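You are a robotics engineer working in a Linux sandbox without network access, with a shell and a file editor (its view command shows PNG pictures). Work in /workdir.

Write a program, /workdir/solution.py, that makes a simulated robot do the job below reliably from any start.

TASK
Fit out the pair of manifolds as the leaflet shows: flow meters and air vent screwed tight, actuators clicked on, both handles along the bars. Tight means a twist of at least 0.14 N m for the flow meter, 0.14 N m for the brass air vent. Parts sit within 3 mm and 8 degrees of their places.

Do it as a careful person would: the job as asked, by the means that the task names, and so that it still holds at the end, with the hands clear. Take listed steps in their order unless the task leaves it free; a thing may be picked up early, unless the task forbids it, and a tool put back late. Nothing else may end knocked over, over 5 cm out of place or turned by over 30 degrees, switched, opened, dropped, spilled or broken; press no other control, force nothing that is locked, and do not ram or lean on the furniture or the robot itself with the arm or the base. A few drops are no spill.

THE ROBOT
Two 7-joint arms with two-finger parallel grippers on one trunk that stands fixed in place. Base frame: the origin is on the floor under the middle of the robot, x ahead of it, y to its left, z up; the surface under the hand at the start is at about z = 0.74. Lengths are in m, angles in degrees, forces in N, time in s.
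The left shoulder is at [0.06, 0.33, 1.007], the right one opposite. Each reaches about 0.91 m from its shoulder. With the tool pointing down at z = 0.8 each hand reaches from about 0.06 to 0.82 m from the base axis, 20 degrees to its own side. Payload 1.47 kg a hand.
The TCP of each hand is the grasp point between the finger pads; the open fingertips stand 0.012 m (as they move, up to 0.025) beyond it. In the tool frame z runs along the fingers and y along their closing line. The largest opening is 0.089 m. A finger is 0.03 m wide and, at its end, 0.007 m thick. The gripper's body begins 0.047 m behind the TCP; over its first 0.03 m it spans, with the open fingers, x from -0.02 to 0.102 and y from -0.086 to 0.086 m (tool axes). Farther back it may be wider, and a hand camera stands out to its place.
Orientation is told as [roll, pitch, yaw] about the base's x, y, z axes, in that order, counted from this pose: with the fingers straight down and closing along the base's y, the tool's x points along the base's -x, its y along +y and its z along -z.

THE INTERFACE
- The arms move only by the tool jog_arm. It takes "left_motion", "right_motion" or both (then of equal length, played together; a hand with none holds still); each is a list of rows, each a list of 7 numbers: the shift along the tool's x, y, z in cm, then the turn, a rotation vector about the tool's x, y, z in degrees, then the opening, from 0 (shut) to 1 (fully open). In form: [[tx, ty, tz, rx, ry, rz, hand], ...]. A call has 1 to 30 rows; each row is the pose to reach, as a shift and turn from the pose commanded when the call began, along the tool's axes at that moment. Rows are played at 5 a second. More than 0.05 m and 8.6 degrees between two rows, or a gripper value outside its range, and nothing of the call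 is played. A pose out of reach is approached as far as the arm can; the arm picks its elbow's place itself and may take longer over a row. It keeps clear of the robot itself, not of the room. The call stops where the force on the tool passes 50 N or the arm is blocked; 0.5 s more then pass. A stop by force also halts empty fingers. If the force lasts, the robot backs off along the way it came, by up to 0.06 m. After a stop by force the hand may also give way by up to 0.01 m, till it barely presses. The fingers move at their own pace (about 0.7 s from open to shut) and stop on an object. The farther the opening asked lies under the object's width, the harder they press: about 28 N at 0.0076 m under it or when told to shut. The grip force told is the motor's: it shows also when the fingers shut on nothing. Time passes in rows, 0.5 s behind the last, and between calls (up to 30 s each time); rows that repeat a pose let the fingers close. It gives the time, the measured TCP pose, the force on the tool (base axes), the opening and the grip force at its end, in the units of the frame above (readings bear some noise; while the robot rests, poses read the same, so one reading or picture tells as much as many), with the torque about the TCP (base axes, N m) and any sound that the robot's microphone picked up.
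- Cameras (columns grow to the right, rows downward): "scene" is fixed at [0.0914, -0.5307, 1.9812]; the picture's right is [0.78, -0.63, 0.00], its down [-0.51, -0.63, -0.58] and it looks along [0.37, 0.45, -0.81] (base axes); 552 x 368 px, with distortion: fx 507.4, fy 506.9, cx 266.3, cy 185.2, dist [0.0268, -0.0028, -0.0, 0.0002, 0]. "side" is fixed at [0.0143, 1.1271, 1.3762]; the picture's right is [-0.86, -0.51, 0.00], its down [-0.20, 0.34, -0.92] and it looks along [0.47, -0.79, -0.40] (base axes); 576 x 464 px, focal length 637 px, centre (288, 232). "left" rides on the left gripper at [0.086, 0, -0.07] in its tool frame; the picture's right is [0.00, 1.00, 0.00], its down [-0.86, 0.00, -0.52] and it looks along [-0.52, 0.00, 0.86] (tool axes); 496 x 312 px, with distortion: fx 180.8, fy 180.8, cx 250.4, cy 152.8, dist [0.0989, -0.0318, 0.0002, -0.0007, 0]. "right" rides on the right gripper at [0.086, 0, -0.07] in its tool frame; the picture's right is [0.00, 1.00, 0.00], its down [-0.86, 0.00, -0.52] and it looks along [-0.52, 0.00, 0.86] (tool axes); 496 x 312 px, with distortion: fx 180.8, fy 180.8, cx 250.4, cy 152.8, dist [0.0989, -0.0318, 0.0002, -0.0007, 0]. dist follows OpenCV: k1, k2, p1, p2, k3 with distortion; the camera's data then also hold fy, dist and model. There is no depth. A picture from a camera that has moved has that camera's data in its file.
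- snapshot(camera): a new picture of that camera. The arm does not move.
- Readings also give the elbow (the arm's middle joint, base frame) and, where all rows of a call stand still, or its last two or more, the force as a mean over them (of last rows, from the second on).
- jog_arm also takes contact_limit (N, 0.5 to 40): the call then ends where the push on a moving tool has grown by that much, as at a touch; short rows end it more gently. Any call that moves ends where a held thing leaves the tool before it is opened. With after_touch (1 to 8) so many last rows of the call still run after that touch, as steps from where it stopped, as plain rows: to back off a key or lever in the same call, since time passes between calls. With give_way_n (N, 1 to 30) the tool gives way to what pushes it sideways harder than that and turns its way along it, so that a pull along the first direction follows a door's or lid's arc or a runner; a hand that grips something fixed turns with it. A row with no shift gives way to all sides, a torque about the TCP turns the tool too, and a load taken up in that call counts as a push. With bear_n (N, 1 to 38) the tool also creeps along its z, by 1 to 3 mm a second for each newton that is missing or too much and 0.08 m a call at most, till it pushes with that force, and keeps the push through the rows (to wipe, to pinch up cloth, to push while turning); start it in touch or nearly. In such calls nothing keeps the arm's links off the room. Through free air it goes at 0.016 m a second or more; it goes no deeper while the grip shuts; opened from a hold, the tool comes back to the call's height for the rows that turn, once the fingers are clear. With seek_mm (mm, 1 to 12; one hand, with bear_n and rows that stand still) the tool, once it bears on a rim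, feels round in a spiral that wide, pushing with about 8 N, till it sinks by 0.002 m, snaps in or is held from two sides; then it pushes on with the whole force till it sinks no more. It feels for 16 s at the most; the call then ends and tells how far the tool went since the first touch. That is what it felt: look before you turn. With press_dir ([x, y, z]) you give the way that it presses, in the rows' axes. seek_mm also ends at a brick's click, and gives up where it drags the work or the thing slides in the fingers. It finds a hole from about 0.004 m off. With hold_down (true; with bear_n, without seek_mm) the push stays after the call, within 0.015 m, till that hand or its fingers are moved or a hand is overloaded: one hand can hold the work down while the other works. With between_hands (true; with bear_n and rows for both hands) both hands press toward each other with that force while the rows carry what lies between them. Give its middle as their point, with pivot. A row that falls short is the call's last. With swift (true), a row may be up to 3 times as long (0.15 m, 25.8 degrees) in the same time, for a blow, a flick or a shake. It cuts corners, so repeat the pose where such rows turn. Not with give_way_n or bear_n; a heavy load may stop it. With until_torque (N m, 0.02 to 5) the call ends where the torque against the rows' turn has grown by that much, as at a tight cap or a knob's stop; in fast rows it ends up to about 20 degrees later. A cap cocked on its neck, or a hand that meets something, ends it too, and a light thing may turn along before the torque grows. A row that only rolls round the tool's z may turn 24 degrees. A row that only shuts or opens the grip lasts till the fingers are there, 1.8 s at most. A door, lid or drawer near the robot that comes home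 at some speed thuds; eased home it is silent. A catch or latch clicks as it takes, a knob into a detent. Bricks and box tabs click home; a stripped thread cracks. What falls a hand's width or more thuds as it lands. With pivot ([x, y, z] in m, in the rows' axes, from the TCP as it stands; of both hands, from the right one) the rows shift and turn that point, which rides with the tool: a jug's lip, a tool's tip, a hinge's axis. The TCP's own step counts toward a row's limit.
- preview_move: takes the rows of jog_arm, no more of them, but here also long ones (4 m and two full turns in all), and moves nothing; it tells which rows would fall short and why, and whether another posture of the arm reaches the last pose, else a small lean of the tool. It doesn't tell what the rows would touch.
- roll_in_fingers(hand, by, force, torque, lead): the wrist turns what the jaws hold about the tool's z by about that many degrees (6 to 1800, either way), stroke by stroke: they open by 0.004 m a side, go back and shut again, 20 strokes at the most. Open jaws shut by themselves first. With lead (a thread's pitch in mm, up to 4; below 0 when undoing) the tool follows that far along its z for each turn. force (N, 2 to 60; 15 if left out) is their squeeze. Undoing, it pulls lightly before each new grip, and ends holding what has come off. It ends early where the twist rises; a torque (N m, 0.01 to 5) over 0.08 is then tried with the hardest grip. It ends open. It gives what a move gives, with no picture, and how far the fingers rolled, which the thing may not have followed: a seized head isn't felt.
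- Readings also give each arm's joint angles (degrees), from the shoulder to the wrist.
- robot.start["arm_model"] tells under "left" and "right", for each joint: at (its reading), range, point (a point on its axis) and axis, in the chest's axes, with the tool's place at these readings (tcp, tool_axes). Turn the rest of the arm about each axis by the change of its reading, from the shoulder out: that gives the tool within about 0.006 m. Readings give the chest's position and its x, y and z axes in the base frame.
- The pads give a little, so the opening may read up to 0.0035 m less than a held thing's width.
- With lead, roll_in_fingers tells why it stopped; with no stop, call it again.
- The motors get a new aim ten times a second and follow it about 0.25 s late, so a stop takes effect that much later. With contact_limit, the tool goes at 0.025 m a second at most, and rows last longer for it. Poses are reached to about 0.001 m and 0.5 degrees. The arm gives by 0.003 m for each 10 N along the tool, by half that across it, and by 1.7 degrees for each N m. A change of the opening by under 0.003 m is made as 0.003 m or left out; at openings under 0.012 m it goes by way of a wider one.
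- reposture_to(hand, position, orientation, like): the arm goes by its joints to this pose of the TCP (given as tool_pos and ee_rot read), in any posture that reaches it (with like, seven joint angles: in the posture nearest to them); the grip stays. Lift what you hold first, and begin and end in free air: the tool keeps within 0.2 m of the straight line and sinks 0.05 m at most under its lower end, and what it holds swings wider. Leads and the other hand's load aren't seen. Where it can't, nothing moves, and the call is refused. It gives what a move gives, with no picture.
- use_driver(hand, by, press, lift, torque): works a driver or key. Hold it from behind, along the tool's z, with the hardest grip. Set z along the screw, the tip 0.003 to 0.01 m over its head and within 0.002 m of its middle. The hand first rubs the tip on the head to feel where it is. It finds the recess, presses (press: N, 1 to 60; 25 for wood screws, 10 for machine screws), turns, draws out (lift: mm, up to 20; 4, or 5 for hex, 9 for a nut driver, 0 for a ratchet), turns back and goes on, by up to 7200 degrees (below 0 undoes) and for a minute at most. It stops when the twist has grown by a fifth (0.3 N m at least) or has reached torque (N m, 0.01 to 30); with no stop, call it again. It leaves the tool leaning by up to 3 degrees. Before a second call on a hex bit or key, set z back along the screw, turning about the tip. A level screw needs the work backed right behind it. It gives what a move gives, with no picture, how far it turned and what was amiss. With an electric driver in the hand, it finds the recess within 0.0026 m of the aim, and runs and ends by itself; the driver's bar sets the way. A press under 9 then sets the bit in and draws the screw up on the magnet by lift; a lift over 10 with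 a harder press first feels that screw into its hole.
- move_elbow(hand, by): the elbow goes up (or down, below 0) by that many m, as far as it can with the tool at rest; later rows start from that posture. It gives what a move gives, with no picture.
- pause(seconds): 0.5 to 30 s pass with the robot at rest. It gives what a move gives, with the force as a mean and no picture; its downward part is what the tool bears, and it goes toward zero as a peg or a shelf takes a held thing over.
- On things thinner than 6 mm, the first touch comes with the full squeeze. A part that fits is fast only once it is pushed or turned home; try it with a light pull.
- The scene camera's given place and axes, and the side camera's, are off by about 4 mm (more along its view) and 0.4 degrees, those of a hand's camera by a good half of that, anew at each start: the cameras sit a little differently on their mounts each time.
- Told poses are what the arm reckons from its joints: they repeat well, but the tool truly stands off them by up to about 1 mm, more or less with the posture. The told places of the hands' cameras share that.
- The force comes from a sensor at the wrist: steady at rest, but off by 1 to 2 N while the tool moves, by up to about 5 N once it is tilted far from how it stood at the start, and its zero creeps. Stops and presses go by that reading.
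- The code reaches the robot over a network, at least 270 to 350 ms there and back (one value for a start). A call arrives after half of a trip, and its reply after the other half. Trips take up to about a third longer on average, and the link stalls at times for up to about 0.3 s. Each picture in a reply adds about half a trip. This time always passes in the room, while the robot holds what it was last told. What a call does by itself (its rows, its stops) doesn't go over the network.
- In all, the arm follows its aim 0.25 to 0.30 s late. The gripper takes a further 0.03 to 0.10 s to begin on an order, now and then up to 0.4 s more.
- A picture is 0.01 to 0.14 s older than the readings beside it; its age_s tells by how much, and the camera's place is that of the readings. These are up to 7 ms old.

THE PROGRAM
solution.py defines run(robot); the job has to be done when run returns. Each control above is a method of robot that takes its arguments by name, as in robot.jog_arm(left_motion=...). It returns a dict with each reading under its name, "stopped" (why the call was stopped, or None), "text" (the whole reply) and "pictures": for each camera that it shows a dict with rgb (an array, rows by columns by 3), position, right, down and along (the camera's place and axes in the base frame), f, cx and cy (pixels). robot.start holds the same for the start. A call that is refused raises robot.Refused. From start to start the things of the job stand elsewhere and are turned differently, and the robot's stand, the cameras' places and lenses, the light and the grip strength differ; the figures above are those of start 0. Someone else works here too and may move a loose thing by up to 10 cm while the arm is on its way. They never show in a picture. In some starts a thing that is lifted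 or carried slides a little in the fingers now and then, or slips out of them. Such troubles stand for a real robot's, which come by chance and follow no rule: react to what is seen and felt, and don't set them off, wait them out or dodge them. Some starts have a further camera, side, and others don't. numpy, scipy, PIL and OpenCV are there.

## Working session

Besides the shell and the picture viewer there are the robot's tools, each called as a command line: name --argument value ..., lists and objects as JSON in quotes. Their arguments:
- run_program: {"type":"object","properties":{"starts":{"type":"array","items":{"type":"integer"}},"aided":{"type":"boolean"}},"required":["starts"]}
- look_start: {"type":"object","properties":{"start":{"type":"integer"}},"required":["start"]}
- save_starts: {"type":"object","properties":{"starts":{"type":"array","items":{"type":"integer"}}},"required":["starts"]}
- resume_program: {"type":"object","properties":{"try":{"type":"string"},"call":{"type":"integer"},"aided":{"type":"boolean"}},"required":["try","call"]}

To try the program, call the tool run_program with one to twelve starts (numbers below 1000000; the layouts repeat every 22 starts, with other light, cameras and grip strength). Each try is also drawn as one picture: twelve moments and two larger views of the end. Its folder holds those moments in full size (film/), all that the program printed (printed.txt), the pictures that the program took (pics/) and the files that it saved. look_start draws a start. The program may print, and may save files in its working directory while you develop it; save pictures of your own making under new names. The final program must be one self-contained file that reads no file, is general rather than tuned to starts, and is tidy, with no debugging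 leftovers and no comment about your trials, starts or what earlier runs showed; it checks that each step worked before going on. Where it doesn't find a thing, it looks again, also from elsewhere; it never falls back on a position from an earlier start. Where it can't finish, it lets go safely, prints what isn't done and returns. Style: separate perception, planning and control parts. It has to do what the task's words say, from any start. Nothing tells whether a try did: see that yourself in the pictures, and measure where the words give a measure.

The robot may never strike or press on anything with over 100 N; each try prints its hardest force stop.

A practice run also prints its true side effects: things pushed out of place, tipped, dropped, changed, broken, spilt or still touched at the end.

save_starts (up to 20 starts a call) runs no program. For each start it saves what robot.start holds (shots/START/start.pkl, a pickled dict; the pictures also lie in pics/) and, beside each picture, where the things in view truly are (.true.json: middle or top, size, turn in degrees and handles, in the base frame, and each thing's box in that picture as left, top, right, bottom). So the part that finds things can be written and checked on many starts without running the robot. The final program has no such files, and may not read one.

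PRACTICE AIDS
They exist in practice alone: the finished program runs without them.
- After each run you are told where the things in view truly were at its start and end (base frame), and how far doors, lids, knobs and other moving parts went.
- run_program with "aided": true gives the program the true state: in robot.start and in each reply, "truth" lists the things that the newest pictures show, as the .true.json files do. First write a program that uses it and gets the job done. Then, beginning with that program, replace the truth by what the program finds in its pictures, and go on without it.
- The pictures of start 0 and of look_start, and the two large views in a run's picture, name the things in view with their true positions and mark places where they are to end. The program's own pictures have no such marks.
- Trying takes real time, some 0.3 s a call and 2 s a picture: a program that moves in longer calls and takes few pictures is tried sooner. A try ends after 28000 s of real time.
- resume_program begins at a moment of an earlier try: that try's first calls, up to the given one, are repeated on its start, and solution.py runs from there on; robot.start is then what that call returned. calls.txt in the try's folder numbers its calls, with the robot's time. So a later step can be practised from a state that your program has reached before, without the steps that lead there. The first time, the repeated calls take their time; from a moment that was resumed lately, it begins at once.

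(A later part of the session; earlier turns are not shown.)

View /workdir/v/a.png

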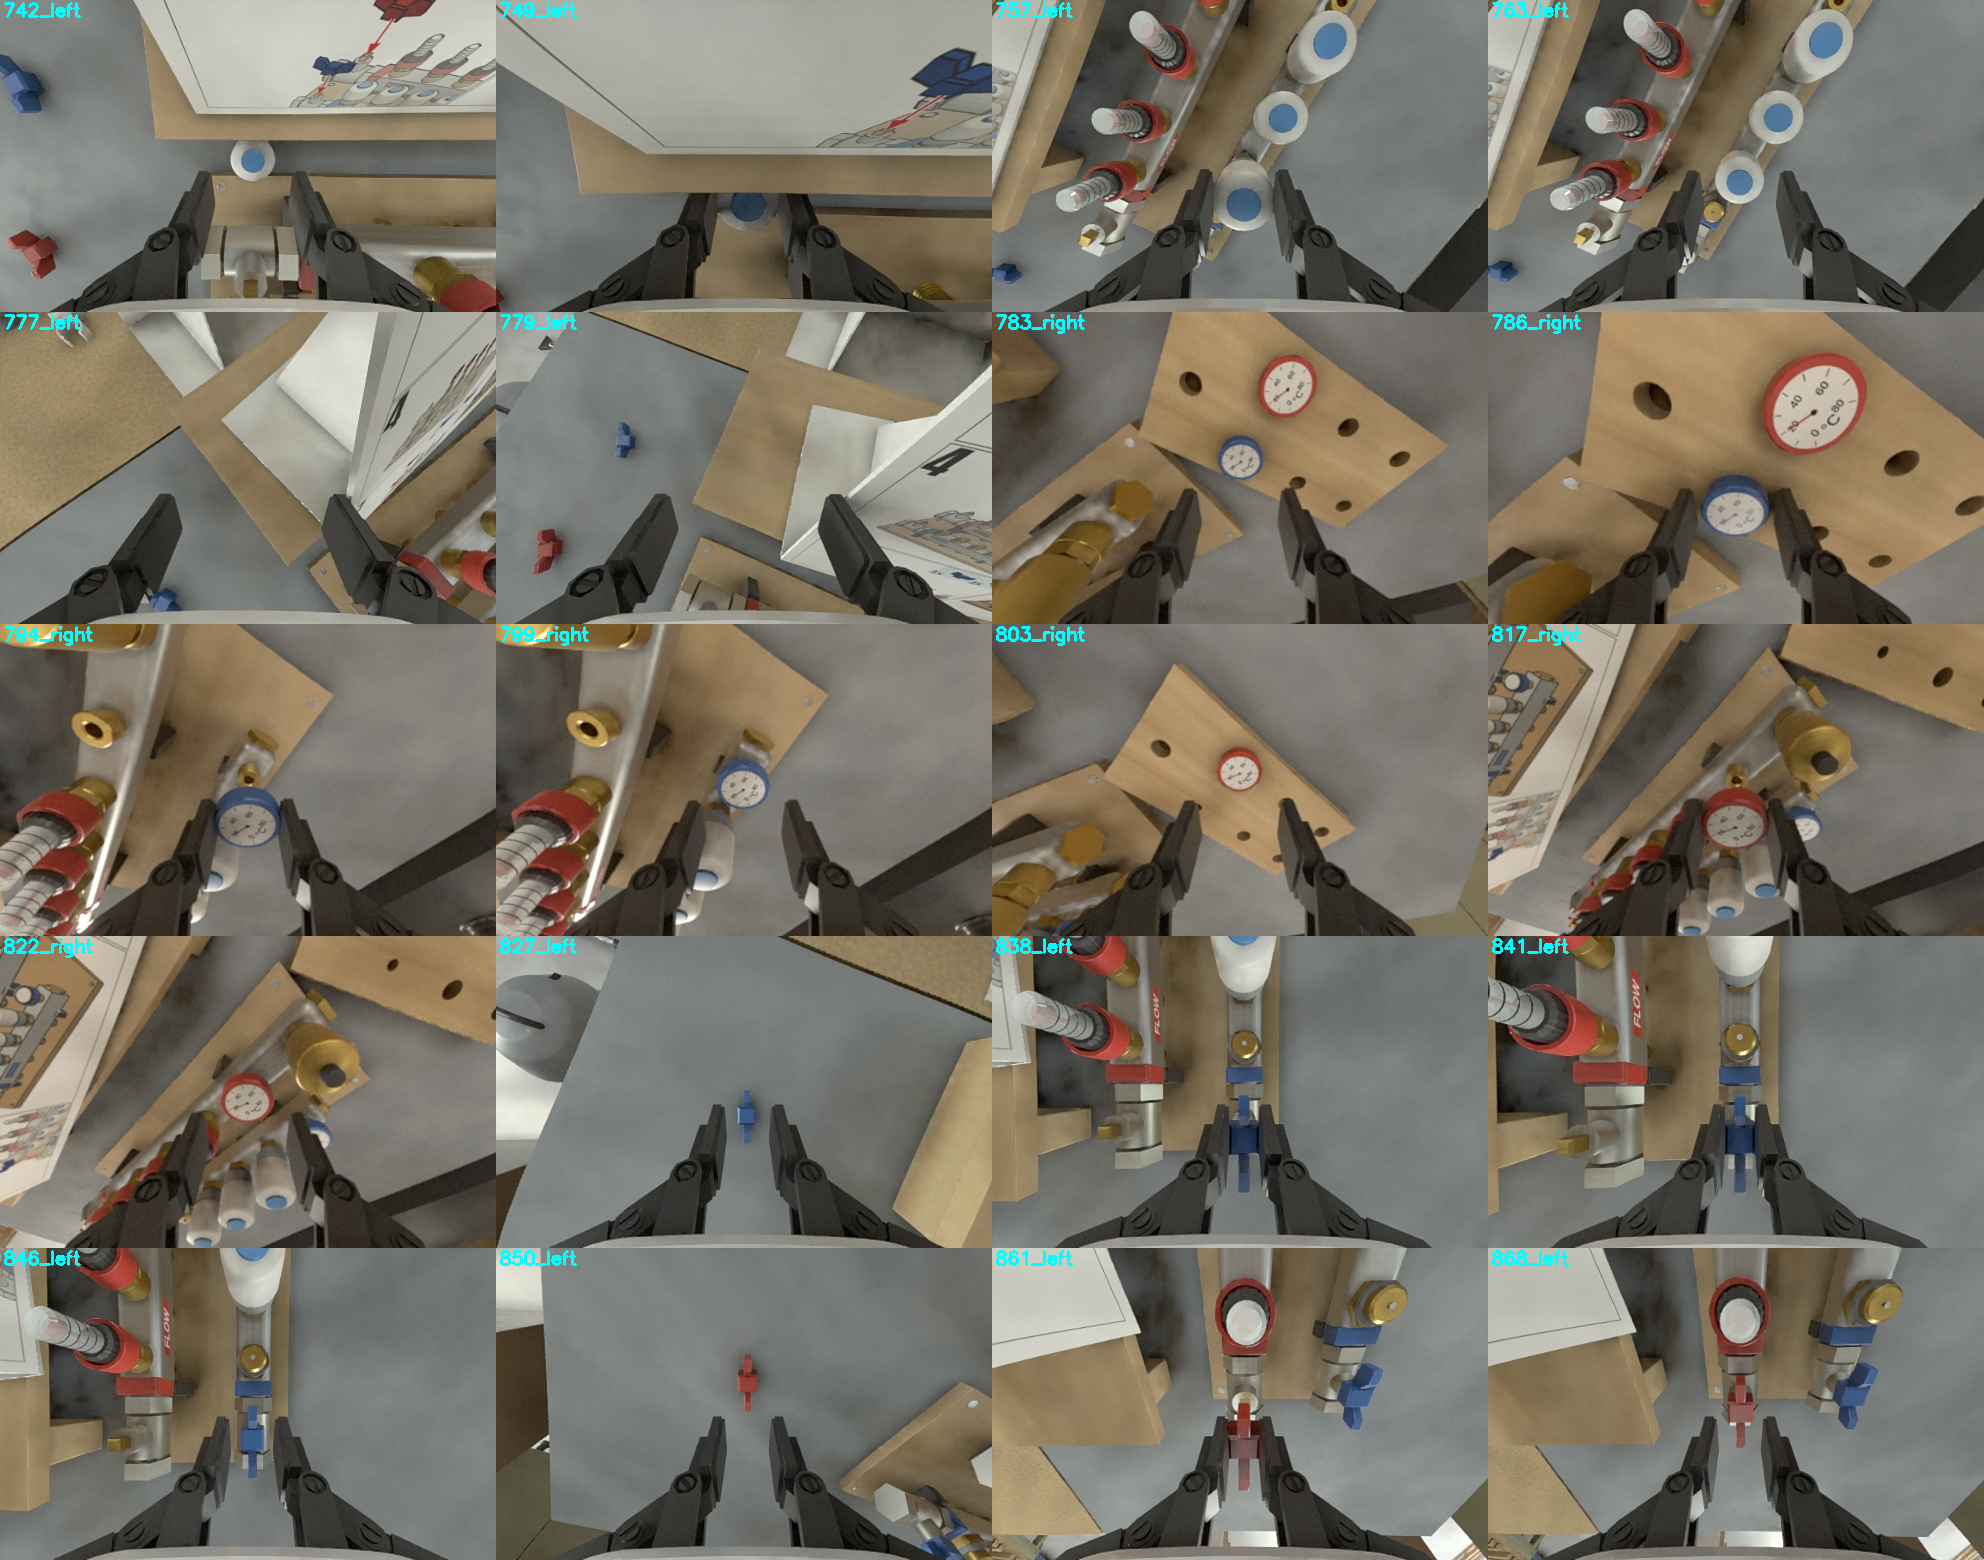

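View /workdir/v/b.png

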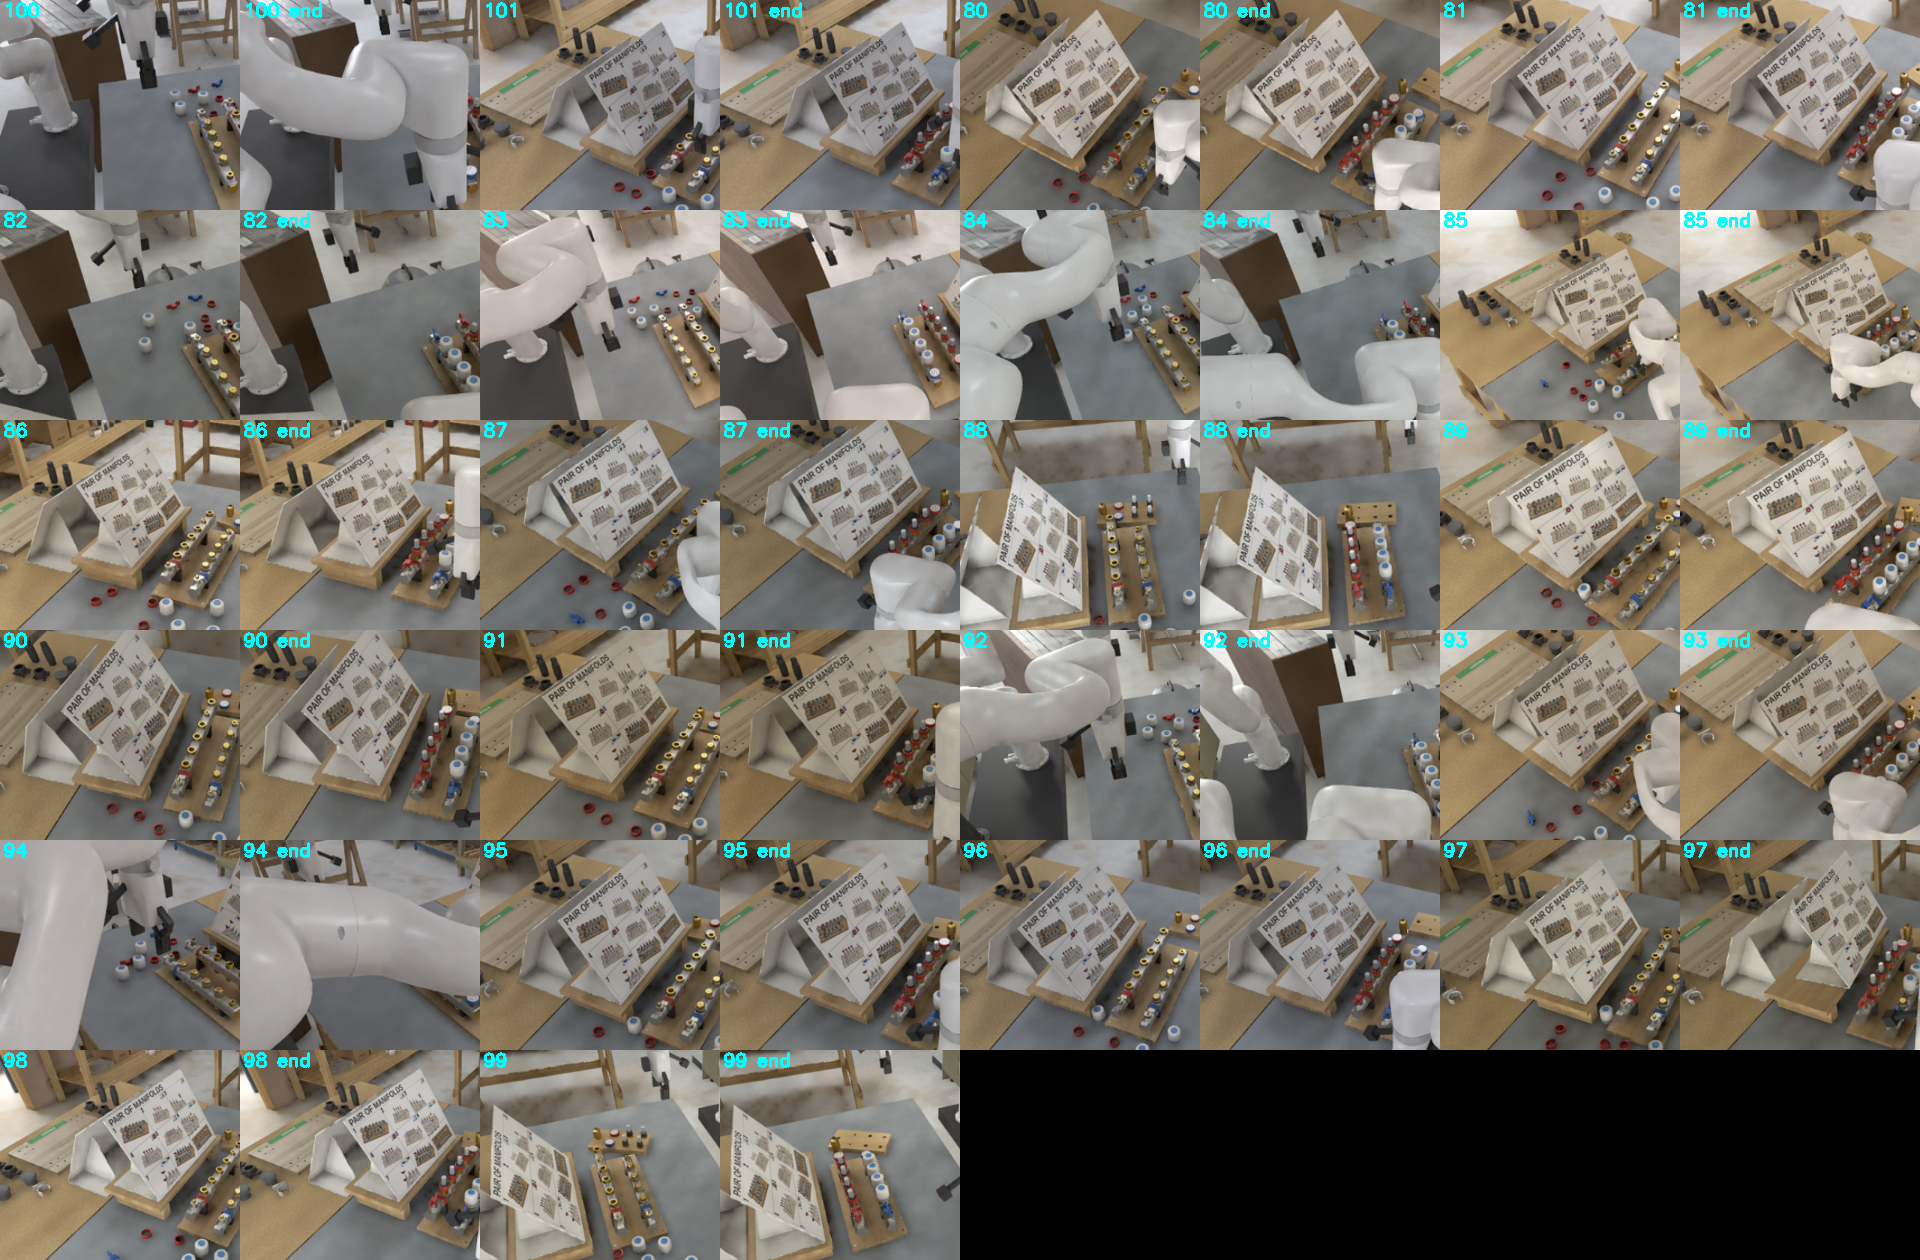

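```bash
cd /workdir && cat dev/src/45_plan.py
```

```text
PLAY = 9 * MM
TIGHT, ROOMY, TRAVEL_GAP, FOREARM_GAP = 2 * MM, 10 * MM, 15 * MM, 10 * MM
OVER_PARTS = TABLE_Z + 0.09
HOVER, BERTH_HEIGHT = 25 * MM, 0.09
LOW_WRIST, STEEP = 25, 42
TURN_STEP, FINE_STEP = 15, 5
FIRST_TURN = 45
AWKWARD = 7.0
BERTHS = np.array(list(product(np.arange(0.36, 0.67, 0.05), np.arange(-0.53, 0.58, 0.055), [TABLE_Z])))


class Mishap(Exception):
    """A step cannot be done, or did not go as planned."""


class Impasse(Mishap):
    """A mishap that trying again is unlikely to cure."""


@dataclass(frozen=True)
class Grip:
    """A way to take a resting part, in its ground frame.

    The jaws shut to width over spot, which is as low as the pads may begin.
    spin and lean are the tool's heading and lean, shift is how far ahead of
    spot the pads stand and rise how far above it they begin. doubt is the cost
    of not knowing how the part will turn as the jaws shut.
    """
    width: float
    spot: tuple
    spin: float
    lean: float
    shift: float
    rise: float
    doubt: float = 0.0

    @cached_property
    def tool(self):
        """The tool's pose in the ground frame."""
        axes, lean, way = attitude(self.spin, self.lean), np.radians(abs(self.lean)), np.copysign(1, self.lean)
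        inset = (np.interp(abs(self.lean), (0, 25), (15.5, 8)) * np.cos(lean) - 7 * np.sin(lean)) * MM
        corner = self.spot + turn("z", self.spin) @ [self.shift - way * inset, 0, self.rise]
        return Pose(corner - axes @ [-way * 15.5 * MM, 0, tip_reach(min(self.width, 42 * MM))], axes)

    @property
    def cost(self):
        lean = abs(self.lean) / 20 + max(0, self.lean - STEEP) / 10 + (self.lean < 0) / 2
        return lean + (self.rise + abs(self.shift)) / (8 * MM) + self.doubt


def stances(step, backward, depth):
    """The leans, shifts and rises with which the pads meet a band of some depth."""
    leans = [*product(range(0, 66, min(step, 10))[1:], [0]), *product(backward, (0, 4 * MM, 8 * MM))]
    rises = [rise for rise in np.array([2.5, 7, 13, 20]) * MM if rise < max(depth - 7 * MM, 3 * MM)]
    return [(*lean, rise) for lean, rise in product(leans, rises)]


@lru_cache(maxsize=None)
def grips(rest, step=TURN_STEP):
    """The grips that take a part in a rest squarely, with headings so many degrees apart."""
    kind, width, (low, high), backward = rest.kind, rest.kind.width, rest.kind.band, (-10, -7.5, -5, -2.5, 0)
    if rest.tilt:
        high = rest.pose.apply(UP * kind.hold)[2]
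        width, low, backward = kind.span or width, max(0.0, high - 14 * MM), (-25, -20, -10, 0)
    return [Grip(width, (0, 0, low), spin, *stance)
            for stance in stances(step, backward, high - low) for spin in range(0, 360, step if rest.round else 180)]


def rough_grips(part):
    """Grips from all sides, which pinch a part where it is widest, however it lies."""
    points, found = part.ground.local(part.pose.apply(part.kind.points)), []
    for spin in range(0, 360, TURN_STEP):
        turned = points @ turn("z", spin)
        least, most = turned.min(0), turned.max(0)
        contacts = [turned[np.abs(turned[:, 1] - limit[1]) < 1.5 * MM] for limit in (least, most)]
        start, end = np.max([side.min(0) for side in contacts], 0), np.min([side.max(0) for side in contacts], 0)
        width, low = most[1] - least[1], max(least[2], end[2] - 20 * MM, most[2] - 55 * MM)
        spot = tuple(turn("z", spin) @ [(start[0] + end[0]) / 2, (least[1] + most[1]) / 2, low])
        doubt = 1 + width / (30 * MM) + 6 * max(0.0, start[0] - end[0]) / width
        found += [Grip(width, spot, spin, *stance, doubt) for stance in stances(TURN_STEP, (-10, 0), end[2] - low)]
    return found


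@dataclass(frozen=True)
class Fetch:
    """Which hand takes which part and how, and for what slot; for none if it is only to be put down elsewhere.

    The last back metres of the hand's way run along the fingers.
    """
    hand: str
    part: Part
    grip: Grip
    back: float
    slot: Slot

    @property
    def tool(self):
        return self.part.ground @ self.grip.tool

    @property
    def opening(self):
        return self.grip.width + PLAY

    def load(self, tool):
        """The part as the jaws hold it once they have shut at a pose, squared it and brought it to their middle."""
        held = tool.inverse() @ self.part.pose
        middle = (tool.inverse() @ self.part.ground).apply(self.grip.spot + UP * 10 * MM)
        if self.grip.doubt:
            square = np.zeros(3)
        elif self.part.kind.span:
            across = held.axes[:, 0 if self.part.rest.tilt else 1]
            square = np.cross(across, [0, np.sign(across[1]), 0])
        else:
            square = np.cross(held.axes[:, 2], [0, -held.axes[1, 2], 0])
        held = held.spun(turn_about(np.degrees(square)), middle).moved([0, -middle[1], 0])
        return Load(self.part.kind, held, self.grip.width)

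    def way(self):
        """The tool's poses from the grip to where the fingertips are over all loose parts."""
        drawn = self.tool.moved(-self.back * self.tool.axes[:, 2])
        lowest = drawn.apply(hand_cloud(self.grip.width))[:, 2].min()
        level = max(OVER_PARTS, self.part.body.corners()[:, 2].max() + 15 * MM) + 3 * MM
        return [self.tool, *[drawn] * bool(self.back), drawn.raised(level - lowest)]


@dataclass(frozen=True)
class Load:
    """A part between the jaws, with its pose in the tool frame and the pose at which the camera shows it."""
    kind: Kind
    pose: Pose
    width: float
    shown: Pose = None

    def moved(self, shift):
        return replace(self, pose=self.pose.moved(shift), shown=self.shown.moved(shift))

    @cached_property
    def points(self):
        return self.pose.apply(self.kind.points)

    def key(self):
        """What tells this hold from others."""
        x, _, z = self.pose.axes.T
        return tuple(np.r_[self.pose.at * 10, z, x * bool(self.kind.period)].round(2))

    def landings(self):
        """For each lean, the cost of how the part comes to rest if put down so, and the tool's pose over the spot."""
        for lean in range(-25, 71, 5):
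            tool = Pose(np.zeros(3), attitude(0, lean))
            foot, tips = ((points @ tool.axes[2]).min() for points in (self.points, hand_cloud(self.width)))
            tilt, height = (tool @ self.pose).tilt, -min(foot, tips - 2 * MM)
            rest = self.kind.settles(tilt)
            yield rest / 5 + (abs(lean) + 2 * abs(tilt - rest)) / 20 + (foot + height) / (4 * MM), tool.raised(height)


def cheapest(options, *costs):
    """The option with the least sum of the costs, and that sum. Later costs are reckoned only where they matter."""
    best, least = None, np.inf
    for total, option in sorted(((costs[0](option), option) for option in options), key=lambda pair: pair[0]):
        for cost in costs[1:]:
            if total < least:
                total += cost(option)
        if total < least:
            best, least = option, total
    return best, least


def along(way):
    """Poses close together on a way that only shifts the tool."""
    for start, end in zip(way, way[1:]):
        for shift in np.linspace(0, end.at - start.at, 2 + int(np.linalg.norm(end.at - start.at) / (14 * MM))):
            yield start.moved(shift)


def crowding(room, opening, way):
    """A cost that grows as a hand passes closer to things on a way; infinite if too close."""
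    gap = ROOMY
    for tool in along(way):
        gap = min(gap, room.clearance(hand_cloud(opening), tool))
        if gap < TIGHT:
            return np.inf
    return 5 * ((ROOMY - gap) / (ROOMY - TIGHT)) ** 2


def snagging(room, load, way):
    """A cost that grows as a load brushes things on its way out of where it rests; infinite if it would be caught."""
    gaps = [room.clearance(load.points, tool, 0.0) for tool in along(way)]
    loss = max(0.0, min(gaps[0], TIGHT) - min(gaps))
    return np.inf if loss > 6 * MM else 3 * loss / MM


def forearm_gap(reach, room, joints):
    return room.clearance(FOREARM_CLOUD, reach.forearm(joints), TABLE_Z + FOREARM_GAP)


def cramping(reach, room, way):
    """A cost that grows as the forearm comes closer to things on a way down, and as the wrist comes near flipping."""
    if slant(way[0]) < LOW_WRIST and reach.stretch(way[0]) < 0.62:
        return 0.0
    over = reach.postures(reach.home_joints, reach.within(way[-1].raised(0.06)), way[-1])
    down = reach.postures(over[-1], *way[-2::-1])
    gap = min(forearm_gap(reach, room, joints) for joints in down)
    if gap < FOREARM_GAP or not all(map(reach.sound, over + down)):
        return np.inf
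    return 2 * ramp(gap, Room.FAR, FOREARM_GAP) + max(ramp(joints[5], 30, 0) * (joints[4] / 35) ** 2 for joints in down)


class Planner:
    """Chooses hands, grips and ways that the arms can reach and that keep clear of the scene.

    tried are the tool poses of the grips that have been tried for the slot in hand.
    """

    def __init__(self, scene, reaches):
        self.scene, self.reaches, self.tried = scene, reaches, []
        self.fixed = Room(scene.furniture()[:2])

    def room(self, *without):
        return Room(self.scene.bodies(*without)[2:], self.fixed)

    def tries(self, place):
        return sum(np.linalg.norm((tool.at - place)[:2]) < 45 * MM for tool in self.tried)

    def column(self, hand, room, opening, tool, height):
        """The cost of bringing a hand straight down to a pose from a height above it."""
        way, reach = [tool, tool.raised(height)], self.reaches[hand]
        return cheapest([way], lambda _: max(map(reach.strain, way)), partial(crowding, room, opening),
                        partial(cramping, reach, room))[1]

    def seating(self, hand, load, slot, room):
        """The best turn of a held part in its slot, and its cost."""
        rest, lean = (self.scene.manifold @ slot.place).raised(slot.rest), load.pose.inverse().tilt

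        @lru_cache(maxsize=None)
        def cost(angle):
            tool = rest @ Pose.upright(0, 0, 0, angle) @ load.pose.inverse()
            return self.column(hand, room, load.width + PLAY, tool, slot.top - slot.rest + HOVER)

        first_turn = range(0, FIRST_TURN + 1, TURN_STEP) if slot.fastening == "thread" else (0,)
        period = int(load.kind.period) or TURN_STEP
        return cheapest(range(0, 360, period if load.kind.span else TURN_STEP) if lean > 104 else [],
                        lambda angle: (180 - lean) / 20 + AWKWARD * bool(angle % period),
                        lambda angle: max(cost((angle - back) % 360) for back in first_turn))

    def berths(self, reach, room):
        """The free spots of the table that suit an arm best, each with a cost."""
        rings, found = [circle(radius * MM, 15 * MM, 15 * MM) for radius in (20, 45, 80, 120, 160)], []
        for spot in BERTHS[BERTHS[:, 1] * reach.side > -0.1]:
            taken = [room.clearance(ring, Pose(spot)) < 20 * MM for ring in rings]
            if not any(taken[:2]) and self.scene.margin(spot) > 0.12:
                offside = np.linalg.norm((spot - reach.shoulder)[:2] - [0.54, 0])
                found.append((sum(taken) + self.tries(spot) + 8 * offside, spot))
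        return sorted(found, key=lambda berth: berth[0])[:12]

    def berthing(self, hand, load, room):
        """The tool's pose at which to put a held part down on a free spot, and its cost.

        The part should stand there, or else lie across the arm's direction.
        """
        reach, options = self.reaches[hand], []
        berths = self.berths(reach, room)
        for (cost, tool), aside in product(load.landings(), range(-90, 91, 30)):
            cost += abs(aside) / 90 + 3 * (Pose.upright(0, 0, 0, aside) @ tool @ load.pose).axes[0, 2] ** 2
            options += [(cost + more - berths[0][0], Pose.upright(*spot, reach.azimuth(spot) + aside) @ tool)
                        for more, spot in berths]
        best, cost = cheapest(options, lambda option: option[0],
                              lambda option: self.column(hand, room, load.width + PLAY, option[1], BERTH_HEIGHT))
        return best and best[1], cost

    def choices(self, part, slot, step):
        """The ways to take a part. Rough grips will do only if it is to be put down again."""
        ways = (grips(part.rest, step) if part.settled else []) + ([] if slot else rough_grips(part))
        backs = (0, 45 * MM) if part.ground.at[2] < TABLE_Z + 2 * MM else (0,)
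        return [Fetch(hand, part, grip, back, slot) for hand, reach in self.reaches.items()
                if np.linalg.norm(part.pose.at - reach.shoulder) < 0.95
                for grip, back in product(ways, backs) if grip.lean > 0 or not back]

    def best_fetch(self, parts, slot, ignored=()):
        """The best way to take one of some parts, to go straight into a slot or else to be put down."""
        rooms, known = lru_cache(maxsize=None)(lambda part: self.room(part, *ignored)), {}

        def delivery(fetch):
            load = fetch.load(fetch.tool)
            key = (fetch.hand, *load.key())
            if key not in known and slot:
                known[key] = self.seating(fetch.hand, load, slot, rooms(slot.base and slot.base.part))[1]
            elif key not in known:
                known[key] = min(cost for cost, _ in load.landings())
            return known[key]

        def berth(fetch):
            return 0.0 if slot else self.berthing(fetch.hand, fetch.load(fetch.tool), rooms(None))[1] - delivery(fetch)

        for step in (TURN_STEP, FINE_STEP):
            best, cost = cheapest(
                [fetch for part in parts for fetch in self.choices(part, slot, step)],
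                lambda f: f.grip.cost + bool(f.back) / 2 + (f.part.pose.at[1] * self.reaches[f.hand].side < -0.1),
                lambda f: self.reaches[f.hand].strain(f.tool),
                lambda f: 3.0 * sum(f.tool.near(tool, 10 * MM, 18) for tool in self.tried),
                lambda f: np.inf if rooms(f.part).clearance(hand_cloud(f.opening), f.tool) < TIGHT else 0.0,
                delivery,
                lambda f: self.reaches[f.hand].strain(f.way()[-1]) / 10,
                lambda f: crowding(rooms(f.part), f.opening, f.way()),
                lambda f: snagging(rooms(f.part), f.load(f.tool), f.way()),
                lambda f: cramping(self.reaches[f.hand], rooms(f.part), f.way()),
                berth)
            if cost < AWKWARD or (best and not slot):
                break
        return best

    def fetch(self, slot, parts):
        """What to take next for a slot: one of some parts, or else a loose part that is in their way, or None.

        A part that has often been tried where it is will rather be put down elsewhere first.
        """
        stubborn = [part for part in parts if self.tries(part.centre) > 2]
        for some, goal in (([part for part in parts if part not in stubborn], slot), (parts, None), (stubborn, slot)):
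            if fetch := self.best_fetch(some, goal):
                return fetch
        for goal in (slot, None):
            if fetch := self.best_fetch(parts, goal, self.scene.loose):
                others = [part for part in self.scene.loose if part is not fetch.part]
                blocking = [part for part in others if self.blocks(Room([part.body]), fetch)]
                if clearing := self.best_fetch(blocking, None):
                    return clearing
        return None

    def blocks(self, room, fetch):
        way = fetch.way()
        return np.isinf(crowding(room, fetch.opening, way) + cramping(self.reaches[fetch.hand], room, way))

    def stance(self, slot, busy):
        """The hand, the tool's pose and the clockwise sweep with which to screw a part in."""
        room, rest = self.room(slot.part), (self.scene.manifold @ slot.place).raised(slot.rest)

        @lru_cache(maxsize=None)
        def cost(hand, grip):
            return self.column(hand, room, slot.kind.width + PLAY, rest @ grip.tool, 0.06)

        def sweep_cost(option):
            hand, grip, sweep = option
            spins = range(grip.spin - sweep, grip.spin + 1, TURN_STEP)
            return max(cost(hand, replace(grip, spin=spin % 360)) for spin in spins)

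        options = product(self.reaches, grips(slot.kind.rests[0]), (45, 60, 75, 90, 105))
        best, _ = cheapest(options, lambda o: (o[0] != busy) + o[1].cost + 400 / o[2], sweep_cost)
        if best is None:
            raise Mishap(f"there is no room to turn the {slot.name}")
        return best[0], rest @ best[1].tool, best[2]

    def pressing(self, part, busy):
        """The hand and the tool's pose with which the shut fingertips rest on a part's top."""
        room = self.room(part)
        top = np.array([*part.pose.at[:2], part.body.corners()[:, 2].max()])

        def tool(heading, lean):
            axes = attitude(heading, lean)
            return Pose(top - axes @ [-15.5 * MM * (lean > 0), 0, tip_reach(0)], axes)

        best, _ = cheapest(product(self.reaches, range(0, 360, TURN_STEP), (0, 10, 20, 30)),
                           lambda o: (o[0] != busy) + o[2] / 8,
                           lambda o: self.column(o[0], room, 0.0, tool(*o[1:]), HOVER))
        if best is None:
            raise Mishap(f"there is no room to press on the {part.kind.name}")
        return best[0], tool(*best[1:])

    def viewpoint(self, hand, target, aside, lean, distance):
        """A free pose from which a hand's camera sees a target, with its heading turned aside from the arm's."""
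        reach, room = self.reaches[hand], self.room()
        for share, back in product((1, 0.5, 0), np.arange(0, 0.3, 0.02)):
            axes = attitude(reach.azimuth(target) + aside, share * lean)
            tool = reach.within(Pose(target - axes @ CAMERA.apply([0, 0, distance]), axes))
            pose = reach.inward(tool, back).raised(back / 3)
            if reach.strain(pose) < np.inf and room.clearance(hand_cloud(OPEN), pose, OVER_PARTS) > TRAVEL_GAP + 4 * MM:
                return pose
        raise Mishap("there is no room to look from")

    def route(self, hand, joints, start, goal, cloud):
        """Corners of a free way between two poses: straight up, across and straight down.

        A way that keeps the posture sound goes before one that does not.
        """
        reach, room, unsound = self.reaches[hand], self.room(), []

        def free(a, b, gap, floor):
            return all(reach.strain(pose, 4 * MM) < np.inf and room.clearance(cloud, pose, floor) > gap
                       for pose in reach.glide(a, b, 15 * MM))

        for level, detour in product(np.arange(0.85, 1.12, 0.03), (0.0, 0.08, 0.16)):
            out, over = (reach.within(end.raised(level - end.at[2])) if end.at[2] < level - MM else end
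                         for end in (start, goal))
            middle = reach.glide(out, over, 5 * MM)
            across = [out, *[reach.within(reach.inward(middle[len(middle) // 2], detour))] * bool(detour), over]
            if not (all(free(a, b, TRAVEL_GAP, OVER_PARTS) for a, b in zip([out, *across], across))
                    and all(free(end, above, 0.5 * MM, TABLE_Z) for end, above in ((start, out), (goal, over)))):
                continue
            corners = [corner for corner in across if corner is not start and corner is not goal] + [goal]
            postures = reach.postures(joints, *corners)
            if min(forearm_gap(reach, room, posture) for posture in postures) > FOREARM_GAP / 2:
                if all(map(reach.sound, postures)):
                    return corners
                unsound.append(corners)
        if not unsound:
            raise Mishap("there is no free way")
        return unsound[0]
```

```bash
cd /workdir && cat dev/src/40_reach.py dev/src/35_scene.py
```

```text
# ======================================================================
# Planning
# ======================================================================

ROW_SHIFT, ROW_TURN = 40 * MM, 8.3
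STRETCH = (0.285, 0.638)
TWIST_RANGE, TWIST_BIAS = 169, 19
HOME_JOINTS = [0, -20, 0, 125, 0, 75, 0]


def attitude(heading, lean):
    """Tool axes with the camera on the side of the heading and the fingers leaning that way."""
    return turn("z", heading) @ turn("y", -lean) @ np.diag([1.0, -1.0, -1.0])


def swing_and_heading(axes):
    """Split tool axes into the rotation vector that tilts an upright tool and that tool's heading."""
    x, y, z = axes[:, 2]
    out = np.hypot(x, y)
    swing = np.array([y, -x, 0]) / max(out, 1e-9) * np.degrees(np.arctan2(out, -z))
    return swing, bearing(turn_about(-swing) @ axes[:, 0])


def slant(tool):
    """How far the fingers lean from straight down."""
    return 180 - tool.tilt


def arc(start, axis, first, last):
    """Poses, a row apart, between two angles clockwise of a pose about the vertical through a point."""
    count = max(1, int(np.ceil(abs(last - first) / ROW_TURN)))
    return [start.spun(turn("z", -angle), axis) for angle in np.linspace(first, last, count + 1)[1:]]


class Reach:
    """Where one arm can put its tool, and in what posture. side is 1 for the left arm and -1 for the right one."""

    def __init__(self, model, chest):
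        self.told, self.limits = np.array(model["at"]), np.array(model["range"])
        self.points, self.axes = chest.apply(model["point"]), np.array(model["axis"]) @ chest.axes.T
        self.told_tool = chest @ Pose(np.array(model["tcp"]), squared(model["tool_axes"]))
        self.shoulder, self.side = self.points[0], np.sign(self.points[0, 1])
        self.home = Pose(np.array([0.42, 0.42 * self.side, 1.03]), attitude(0, 0))

    def chain(self, joints):
        """The tool's pose, a point on each joint's axis and those axes."""
        turns = Rotation.from_rotvec(self.axes * (joints - self.told)[:, None], degrees=True).as_matrix()
        moved, points, axes = ORIGIN, [], []
        for point, axis, rotation in zip(self.points, self.axes, turns):
            points.append(moved.apply(point))
            axes.append(moved.axes @ axis)
            moved = moved @ Pose(point - rotation @ point, rotation)
        return moved @ self.told_tool, np.array(points), np.array(axes)

    def follow(self, joints, poses):
        """The joint angles at each of some poses, which the arm reaches by the least change of its joints."""
        for pose in poses:
            tool, points, axes = self.chain(joints)
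            slopes = np.vstack([np.cross(axes, tool.at - points).T, axes.T])
            miss = np.r_[pose.at - tool.at, cv2.Rodrigues(pose.axes @ tool.axes.T)[0][:, 0]]
            joints = joints + np.degrees(slopes.T @ np.linalg.solve(slopes @ slopes.T + 1e-5 * np.eye(6), miss))
            yield joints

    def postures(self, joints, *corners):
        """The joint angles all along a glide through some poses."""
        poses = [self.chain(joints)[0]]
        for corner in corners:
            poses += [*self.glide(poses[-1], corner, 25 * MM), corner]
        return list(self.follow(joints, poses))

    @cached_property
    def home_joints(self):
        return self.postures(np.array(HOME_JOINTS, float), self.home)[-1]

    def sound(self, joints):
        """Whether a posture has the elbow bent, the wrist unflipped and room in the joints that bend."""
        room = np.minimum(joints - self.limits[:, 0], self.limits[:, 1] - joints)
        return joints[3] > 38 and abs(joints[4]) < 100 and room[1::2].min() > 4

    def forearm(self, joints):
        """The forearm's frame at the wrist: z along the axis that the wrist bends about, x toward the elbow."""
        _, points, axes = self.chain(joints)
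        back = axes[4] * np.sign(axes[4] @ (points[3] - points[5]))
        return Pose(points[5], np.c_[back, np.cross(axes[5], back), axes[5]])

    def azimuth(self, point):
        return bearing(point - self.shoulder)

    def twist(self, point, heading):
        """How far the wrist is wound. It goes farther toward the other arm, where the elbow swings out to help."""
        return wrap(heading - self.azimuth(point) + self.side * TWIST_BIAS) - self.side * TWIST_BIAS

    def stretch(self, tool):
        """The distance from the shoulder to the wrist."""
        pointing = tool.axes[:, 2]
        flange = tool.at - 0.247 * pointing - self.shoulder
        across = flange - (flange @ pointing) * pointing
        return np.linalg.norm(flange - 0.076 * across / np.linalg.norm(across))

    def strain(self, tool, slack=0.0):
        """A cost that grows toward the limits of the joints and is infinite beyond them."""
        stretch = self.stretch(tool)
        if not STRETCH[0] - 10 * slack < stretch < STRETCH[1] + slack:
            return np.inf
        swing, heading = swing_and_heading(tool.axes)
        twist = self.twist(tool.at, heading)
        if abs(twist + self.side * TWIST_BIAS) > TWIST_RANGE - np.linalg.norm(swing) / 2 + slack / MM:
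            return np.inf
        return (twist / 150) ** 2 + 2 * ramp(stretch, 0.59, STRETCH[1]) ** 2

    def inward(self, tool, distance):
        """A pose drawn level toward the shoulder."""
        return tool.moved(-distance * turn("z", self.azimuth(tool.at))[:, 0])

    def within(self, tool):
        """A pose, drawn in as far as it takes to reach it."""
        return self.inward(tool, 1.2 * max(0.0, self.stretch(tool) - STRETCH[1] + 10 * MM))

    def glide(self, start, goal, step=ROW_SHIFT):
        """Poses in a straight line, a row apart, along which the wrist does not wind up."""
        ends = []
        for tool in (start, goal):
            swing, heading = swing_and_heading(tool.axes)
            ends.append(np.r_[tool.at, swing, self.azimuth(tool.at) + self.twist(tool.at, heading)])
        change = ends[1] - ends[0]
        count = max(np.linalg.norm(change[:3]) / step, (np.linalg.norm(change[3:6]) + abs(change[6])) / ROW_TURN, 1)
        return [Pose(values[:3], turn_about(values[3:6]) @ attitude(values[6], 0))
                for values in np.linspace(*ends, int(np.ceil(count)) + 1)[1:]]


@lru_cache(maxsize=256)
def hand_cloud(opening):
    """Points that cover the hand, in the tool frame."""
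    return np.vstack([Body([solid], ORIGIN).surface(6 * MM if solid.colour == "dark" else 9 * MM)
                      for solid in (*finger_solids(opening), PALM, *WRIST)])


FOREARM_CLOUD = Body(FOREARM, ORIGIN).surface(12 * MM)


class Room:
    """The distance to the nearest body, kept on a grid for quick tests of clearance."""
    STEP, FAR = 4 * MM, 24 * MM
    LOW, HIGH = np.array([0.28, -0.72, TABLE_Z]), np.array([1.08, 0.82, 1.18])

    def __init__(self, bodies, base=None):
        shape = ((self.HIGH - self.LOW) / self.STEP).astype(int)
        self.grid = base.grid.copy() if base else np.full(shape, self.FAR, np.float32)
        for piece in (piece for body in bodies for piece in body.pieces()):
            corners = piece.corners()
            low, high = (np.clip((limit - self.LOW) / self.STEP + 1, 0, shape).astype(int)
                         for limit in (corners.min(0) - self.FAR, corners.max(0) + self.FAR))
            window = tuple(slice(a, b) for a, b in zip(low, high))
            nodes = np.moveaxis(np.mgrid[window], 0, -1) * self.STEP + self.LOW
            self.grid[window] = np.minimum(self.grid[window], piece.distance(nodes))

    def clearance(self, cloud, tool, floor=TABLE_Z + 1.5 * MM):
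        """The least gap between the bodies and a cloud at a pose; nil if it reaches below the floor."""
        points = tool.apply(cloud)
        if points[:, 2].min() < floor:
            return 0.0
        return map_coordinates(self.grid, ((points - self.LOW) / self.STEP).T, order=1, mode="nearest").min()


PERCHED, ASKEW = 4.5 * MM, 5.5


class Scene:
    """All that is known of where things are.

    Once it is upset, a missing part may lie anyhow and anywhere. checked are
    the places that have been looked at closely for such a part.
    """

    def __init__(self, manifold):
        self.manifold, self.rack = manifold, None
        self.loose, self.fitted = [], []
        self.looks, self.unread = 0, []
        self.upset, self.checked = False, []

    def furniture(self):
        bodies = [Body(MANIFOLD, self.manifold), Body(LEAFLET_STAND, self.manifold)]
        return bodies + ([Body(RACK, self.rack)] if self.rack else [])

    def bodies(self, *without):
        return self.furniture() + [part.body for part in self.fitted + self.loose if part not in without]

    def missing(self, kind):
        return kind.count - sum(part.kind is kind for part in self.fitted + self.loose)

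    def lacking(self):
        return [kind for kind in KINDS if self.missing(kind) > 0]

    def margin(self, point):
        """How far a point lies from the nearer end of the table, amid which the manifold stands."""
        return TABLE_WIDTH / 2 - abs(point[1] - self.manifold.at[1])

    def sits(self, part, slot):
        """Whether a part rests in a slot, turned the right way."""
        offset, period = (self.manifold @ slot.place).inverse() @ part.pose, part.kind.period
        return (np.hypot(*offset.at[:2]) < 3 * MM and -PERCHED < offset.at[2] < slot.rest + PERCHED and offset.tilt < 8
                and not (period and abs(wrap(offset.yaw, period)) > ASKEW))

    def update(self, view):
        """Take in a view. It is put by while the rack is unknown, since that tells how high many parts stand."""
        self.unread.append(view)
        rack = spot_rack(self.unread[-8:], self.furniture()[:2])
        if rack and (self.rack is None or np.linalg.norm(rack.at - self.rack.at) > 15 * MM):
            self.rack, self.loose = rack, [part for part in self.loose if part.stray or not part.kind.holes]
        while self.rack and self.unread:
            self.read(self.unread.pop(0))

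    def read(self, view):
        """Check the loose parts against a view, drop those that are gone and add those that are new."""
        self.looks += 1
        self.upset = self.upset and bool(self.lacking() or any(part.stray for part in self.loose))
        sketch = Sketch(view, self.furniture() + [part.body for part in self.fitted])
        for part in sorted(self.loose, key=lambda part: np.linalg.norm(part.middle - view.eye)):
            if self.follow(part, sketch):
                sketch.add(part.body)
            else:
                self.loose.remove(part)
        if not self.upset:
            self.discover(sketch)

    def discover(self, sketch):
        """Add the parts that stand in the rack or on the table."""
        holes = {tuple(way * np.array(hole)) for kind in KINDS for hole in kind.holes for way in (-1, 1)}
        for hole in sorted(holes, key=lambda hole: np.linalg.norm(self.in_rack(hole).at - sketch.eye)):
            self.admit(sketch, self.guess_in_rack(sketch, hole))
        for colour in ("blue", "red") * 2:
            kinds = [kind for kind in KINDS if kind.colour == colour and not kind.holes]
            for pixel in sketch.blobs(colour):
                self.admit(sketch, [match for kind in kinds for match in guess_on_table(sketch, kind, pixel)])

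    def follow(self, part, sketch):
        """Measure a known part anew where the view allows it. False if the view shows that it is gone."""
        match = sketch.judge(part)
        if np.linalg.norm(part.middle - sketch.eye) > SIGHT or match.shown < 0.6:
            return True
        found, share = self.measure([sketch.view], part, part)
        if share < 0.6:
            slid = self.measure([sketch.view], sketch.slide(part, 10 * MM), part)
            found, share = max((found, share), slid, key=lambda measured: measured[1])
        if share < (0.3 if match.agreement > 0.4 and match.novelty > 0.05 else 0.55):
            return False
        part.seen = self.looks
        moved = np.linalg.norm(found.pose.at - part.pose.at) > 3 * MM
        if share > 0.45 and match.shown > 0.8 and (moved or found.range < 1.15 * part.range):
            part.pose, part.range = found.pose, found.range
        return True

    def measure(self, views, guess, *without):
        """A resting part with its place and its turn refined, and the share of its outline that fits."""
        slack = (4, 4, 0.1, 0.1, 0.1, 0.1 if guess.rest.round else 8)
        pose, share = refine(views, guess.body, Pose(guess.middle), slack, self.bodies(*without))
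        part = Part(guess.kind, pose, np.linalg.norm(guess.middle - views[0].eye), self.looks)
        part.pose = read_dial(views, part)
        return part, share

    def in_rack(self, hole):
        return self.rack @ Pose(np.array([*hole, RACK_TOP - RACK_HOLE]) * MM)

    def guess_in_rack(self, sketch, hole):
        """The matches of the missing parts that may stand in a hole of the rack, which may be turned either way."""
        pose = self.in_rack(hole)
        if any(np.linalg.norm(part.pose.at - pose.at) < 15 * MM for part in self.loose):
            return []
        kinds = [kind for kind in self.lacking() if hole in kind.holes or (-hole[0], -hole[1]) in kind.holes]
        return [sketch.judge(Part(kind, pose)) for kind in kinds]

    def admit(self, sketch, matches):
        """Add the part that fits best by its colours and its outline, if one fits at all."""
        options = []
        for match in sorted(matches, key=lambda match: -match.gain)[:5]:
            if match.shown > 0.7 and match.agreement > 0.3 and np.linalg.norm(match.part.middle - sketch.eye) < SIGHT:
                part, share = self.measure([sketch.view], match.part)
                plain = match.agreement > 0.45 and match.novelty > 0.12 and match.spill < 0.25
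                if share > (0.45 if plain else 0.7):
                    options.append((share * max(match.gain, 1), part))
        if not options:
            return
        part = max(options, key=lambda option: option[0])[1]
        if self.missing(part.kind) <= 0:
            unseen = [other for other in self.loose if other.kind is part.kind and other.seen < self.looks]
            if not unseen:
                return
            self.loose.remove(min(unseen, key=lambda other: np.linalg.norm(other.pose.at - part.pose.at)))
        self.loose.append(part)
        sketch.add(part.body)

    def leads(self, view):
        """The places at which a view shows something like a missing part, the likeliest first."""
        sketch, fits = Sketch(view, self.bodies()), []
        for kind in self.lacking():
            for pixel in (pixel for colour in {rest.colour for rest in kind.rests} for pixel in sketch.blobs(colour)):
                place = sketch.before(pixel, 15 * MM)
                if np.linalg.norm(place - sketch.eye) < SIGHT and self.margin(place) > 0:
                    fits.append(fit_colours([sketch], kind, place, attitudes(kind, 45), 20 * MM)[0])
        return [part.centre for gain, part in sorted(fits, key=lambda fit: -fit[0]) if gain > LEAST_GAIN]

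    def locate(self, views, place):
        """Add the missing part that several views show near a place, however it lies, but not inside other things."""
        others = self.bodies()
        self.checked.append(place)
        sketches, options = [Sketch(view, others) for view in views], []
        for gain, guess in (fit for kind in self.lacking() for fit in fit_pose(sketches, kind, place)):
            if gain > LEAST_GAIN * len(views):
                pose, share = refine(views, guess.body, Pose(guess.centre), (2, 2, 2, 6, 6, 6), others)
                gaps = np.min([body.distance(pose.apply(guess.kind.points)) for body in others], axis=0)
                if share > 0.6 and (gaps < -2 * MM).mean() < 0.23:
                    options.append((share * gain ** 0.5, Part(guess.kind, pose)))
        if not options:
            return
        part = max(options, key=lambda option: option[0])[1]
        if part.settled:
            drop = part.ground.at[2] - TABLE_Z
            part.pose = part.ground.raised(-drop if drop < 3 * MM else 0) @ part.rest.pose
            part, _ = self.measure(views, part)
        self.loose.append(replace(part, stray=True))


def guess_on_table(sketch, kind, pixel):
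    """The two best matches of a part that stands on the table so as to show at a pixel."""
    mark = kind.rests[0].mark
    middle = sketch.on_level(pixel, TABLE_Z + mark[2])
    if np.linalg.norm(middle - sketch.eye) > SIGHT:
        return []
    parts = [Part(kind, Pose(middle - mark, turn("z", yaw))) for yaw in range(0, 180 if kind.span else 1, 15)]
    matches = [sketch.judge(sketch.slide(sketch.slide(part, 20 * MM), 5 * MM)) for part in parts]
    return sorted(matches, key=lambda match: -match.gain)[:2]


@lru_cache(maxsize=None)
def attitudes(kind, step):
    """Rotations, about so many degrees apart, that show a part in all the ways in which it may lie."""
    return [turn("z", yaw) @ turn("y", tilt) @ turn("z", roll)
            for tilt in range(0, min(max(kind.tilts) + 40, 180) + 1, step)
            for yaw in np.linspace(0, 360, max(1, round(360 / step * np.sin(np.radians(tilt)))), endpoint=False)
            for roll in range(0, 180 if kind.span else 1, max(step, 30))]


def fit_colours(sketches, kind, centre, rotations, reach):
    """For each rotation, the gain and the part where it explains most within reach of a centre; the best first."""
    fits = []
    for axes in rotations:
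        part = Part(kind, Pose(centre - axes @ kind.centre, axes))
        lowest = part.pose.apply(kind.points)[:, 2].min()
        shifts = LATTICE * reach + UP * max(0.0, TABLE_Z - lowest)
        shifts = shifts[lowest + shifts[:, 2] > TABLE_Z - 3 * MM]
        gains = sum(sketch.gains(part, shifts) for sketch in sketches)
        fits.append((gains.max(), Part(kind, part.pose.moved(shifts[gains.argmax()]))))
    return sorted(fits, key=lambda fit: -fit[0])


def fit_pose(sketches, kind, place):
    """The poses near a place that explain the colours of several views best, each as a gain and a part."""
    fits = fit_colours(sketches, kind, place, attitudes(kind, 18), 28 * MM)[:10]
    for degrees, reach in ((9, 6 * MM), (4, 3 * MM)):
        steps = (0, -degrees, degrees)
        nudges = [turn_about(vector) for vector in product(steps, steps, steps if kind.span else (0,))]
        fits = [fit_colours(sketches, kind, part.centre, [part.pose.axes @ nudge for nudge in nudges], reach)[0]
                for _, part in fits]
    return fits


def facing(part, view):
    """The cosine of the angle at which a view looks at a part's dial."""
    sight = part.pose.local(view.eye) - UP * DIAL_HEIGHT
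    return sight[2] / np.linalg.norm(sight)


def read_dial(views, part):
    """A part's pose; if a view faces a dial on it, turned about its axis so that x points to the dial's top."""
    view = max(views, key=partial(facing, part))
    if not part.kind.dial or facing(part, view) < 0.4:
        return part.pose
    angles = np.arange(360)
    spokes = np.array([turn("z", angle)[:, 0] for angle in angles])[:, None] * np.arange(3, 10)[:, None] * MM
    shades = sample(view.image, view.project(part.pose.apply(spokes + UP * DIAL_HEIGHT))).mean(1)
    other = 0 if part.kind.colour == "blue" else 2
    shades = cv2.GaussianBlur(np.tile(shades[:, [1, other]].mean(1), 3)[None], (0, 0), 4.5).reshape(3, -1)[1]
    return part.pose @ Pose.upright(0, 0, 0, angles[shades.argmin()] - NEEDLE)
```

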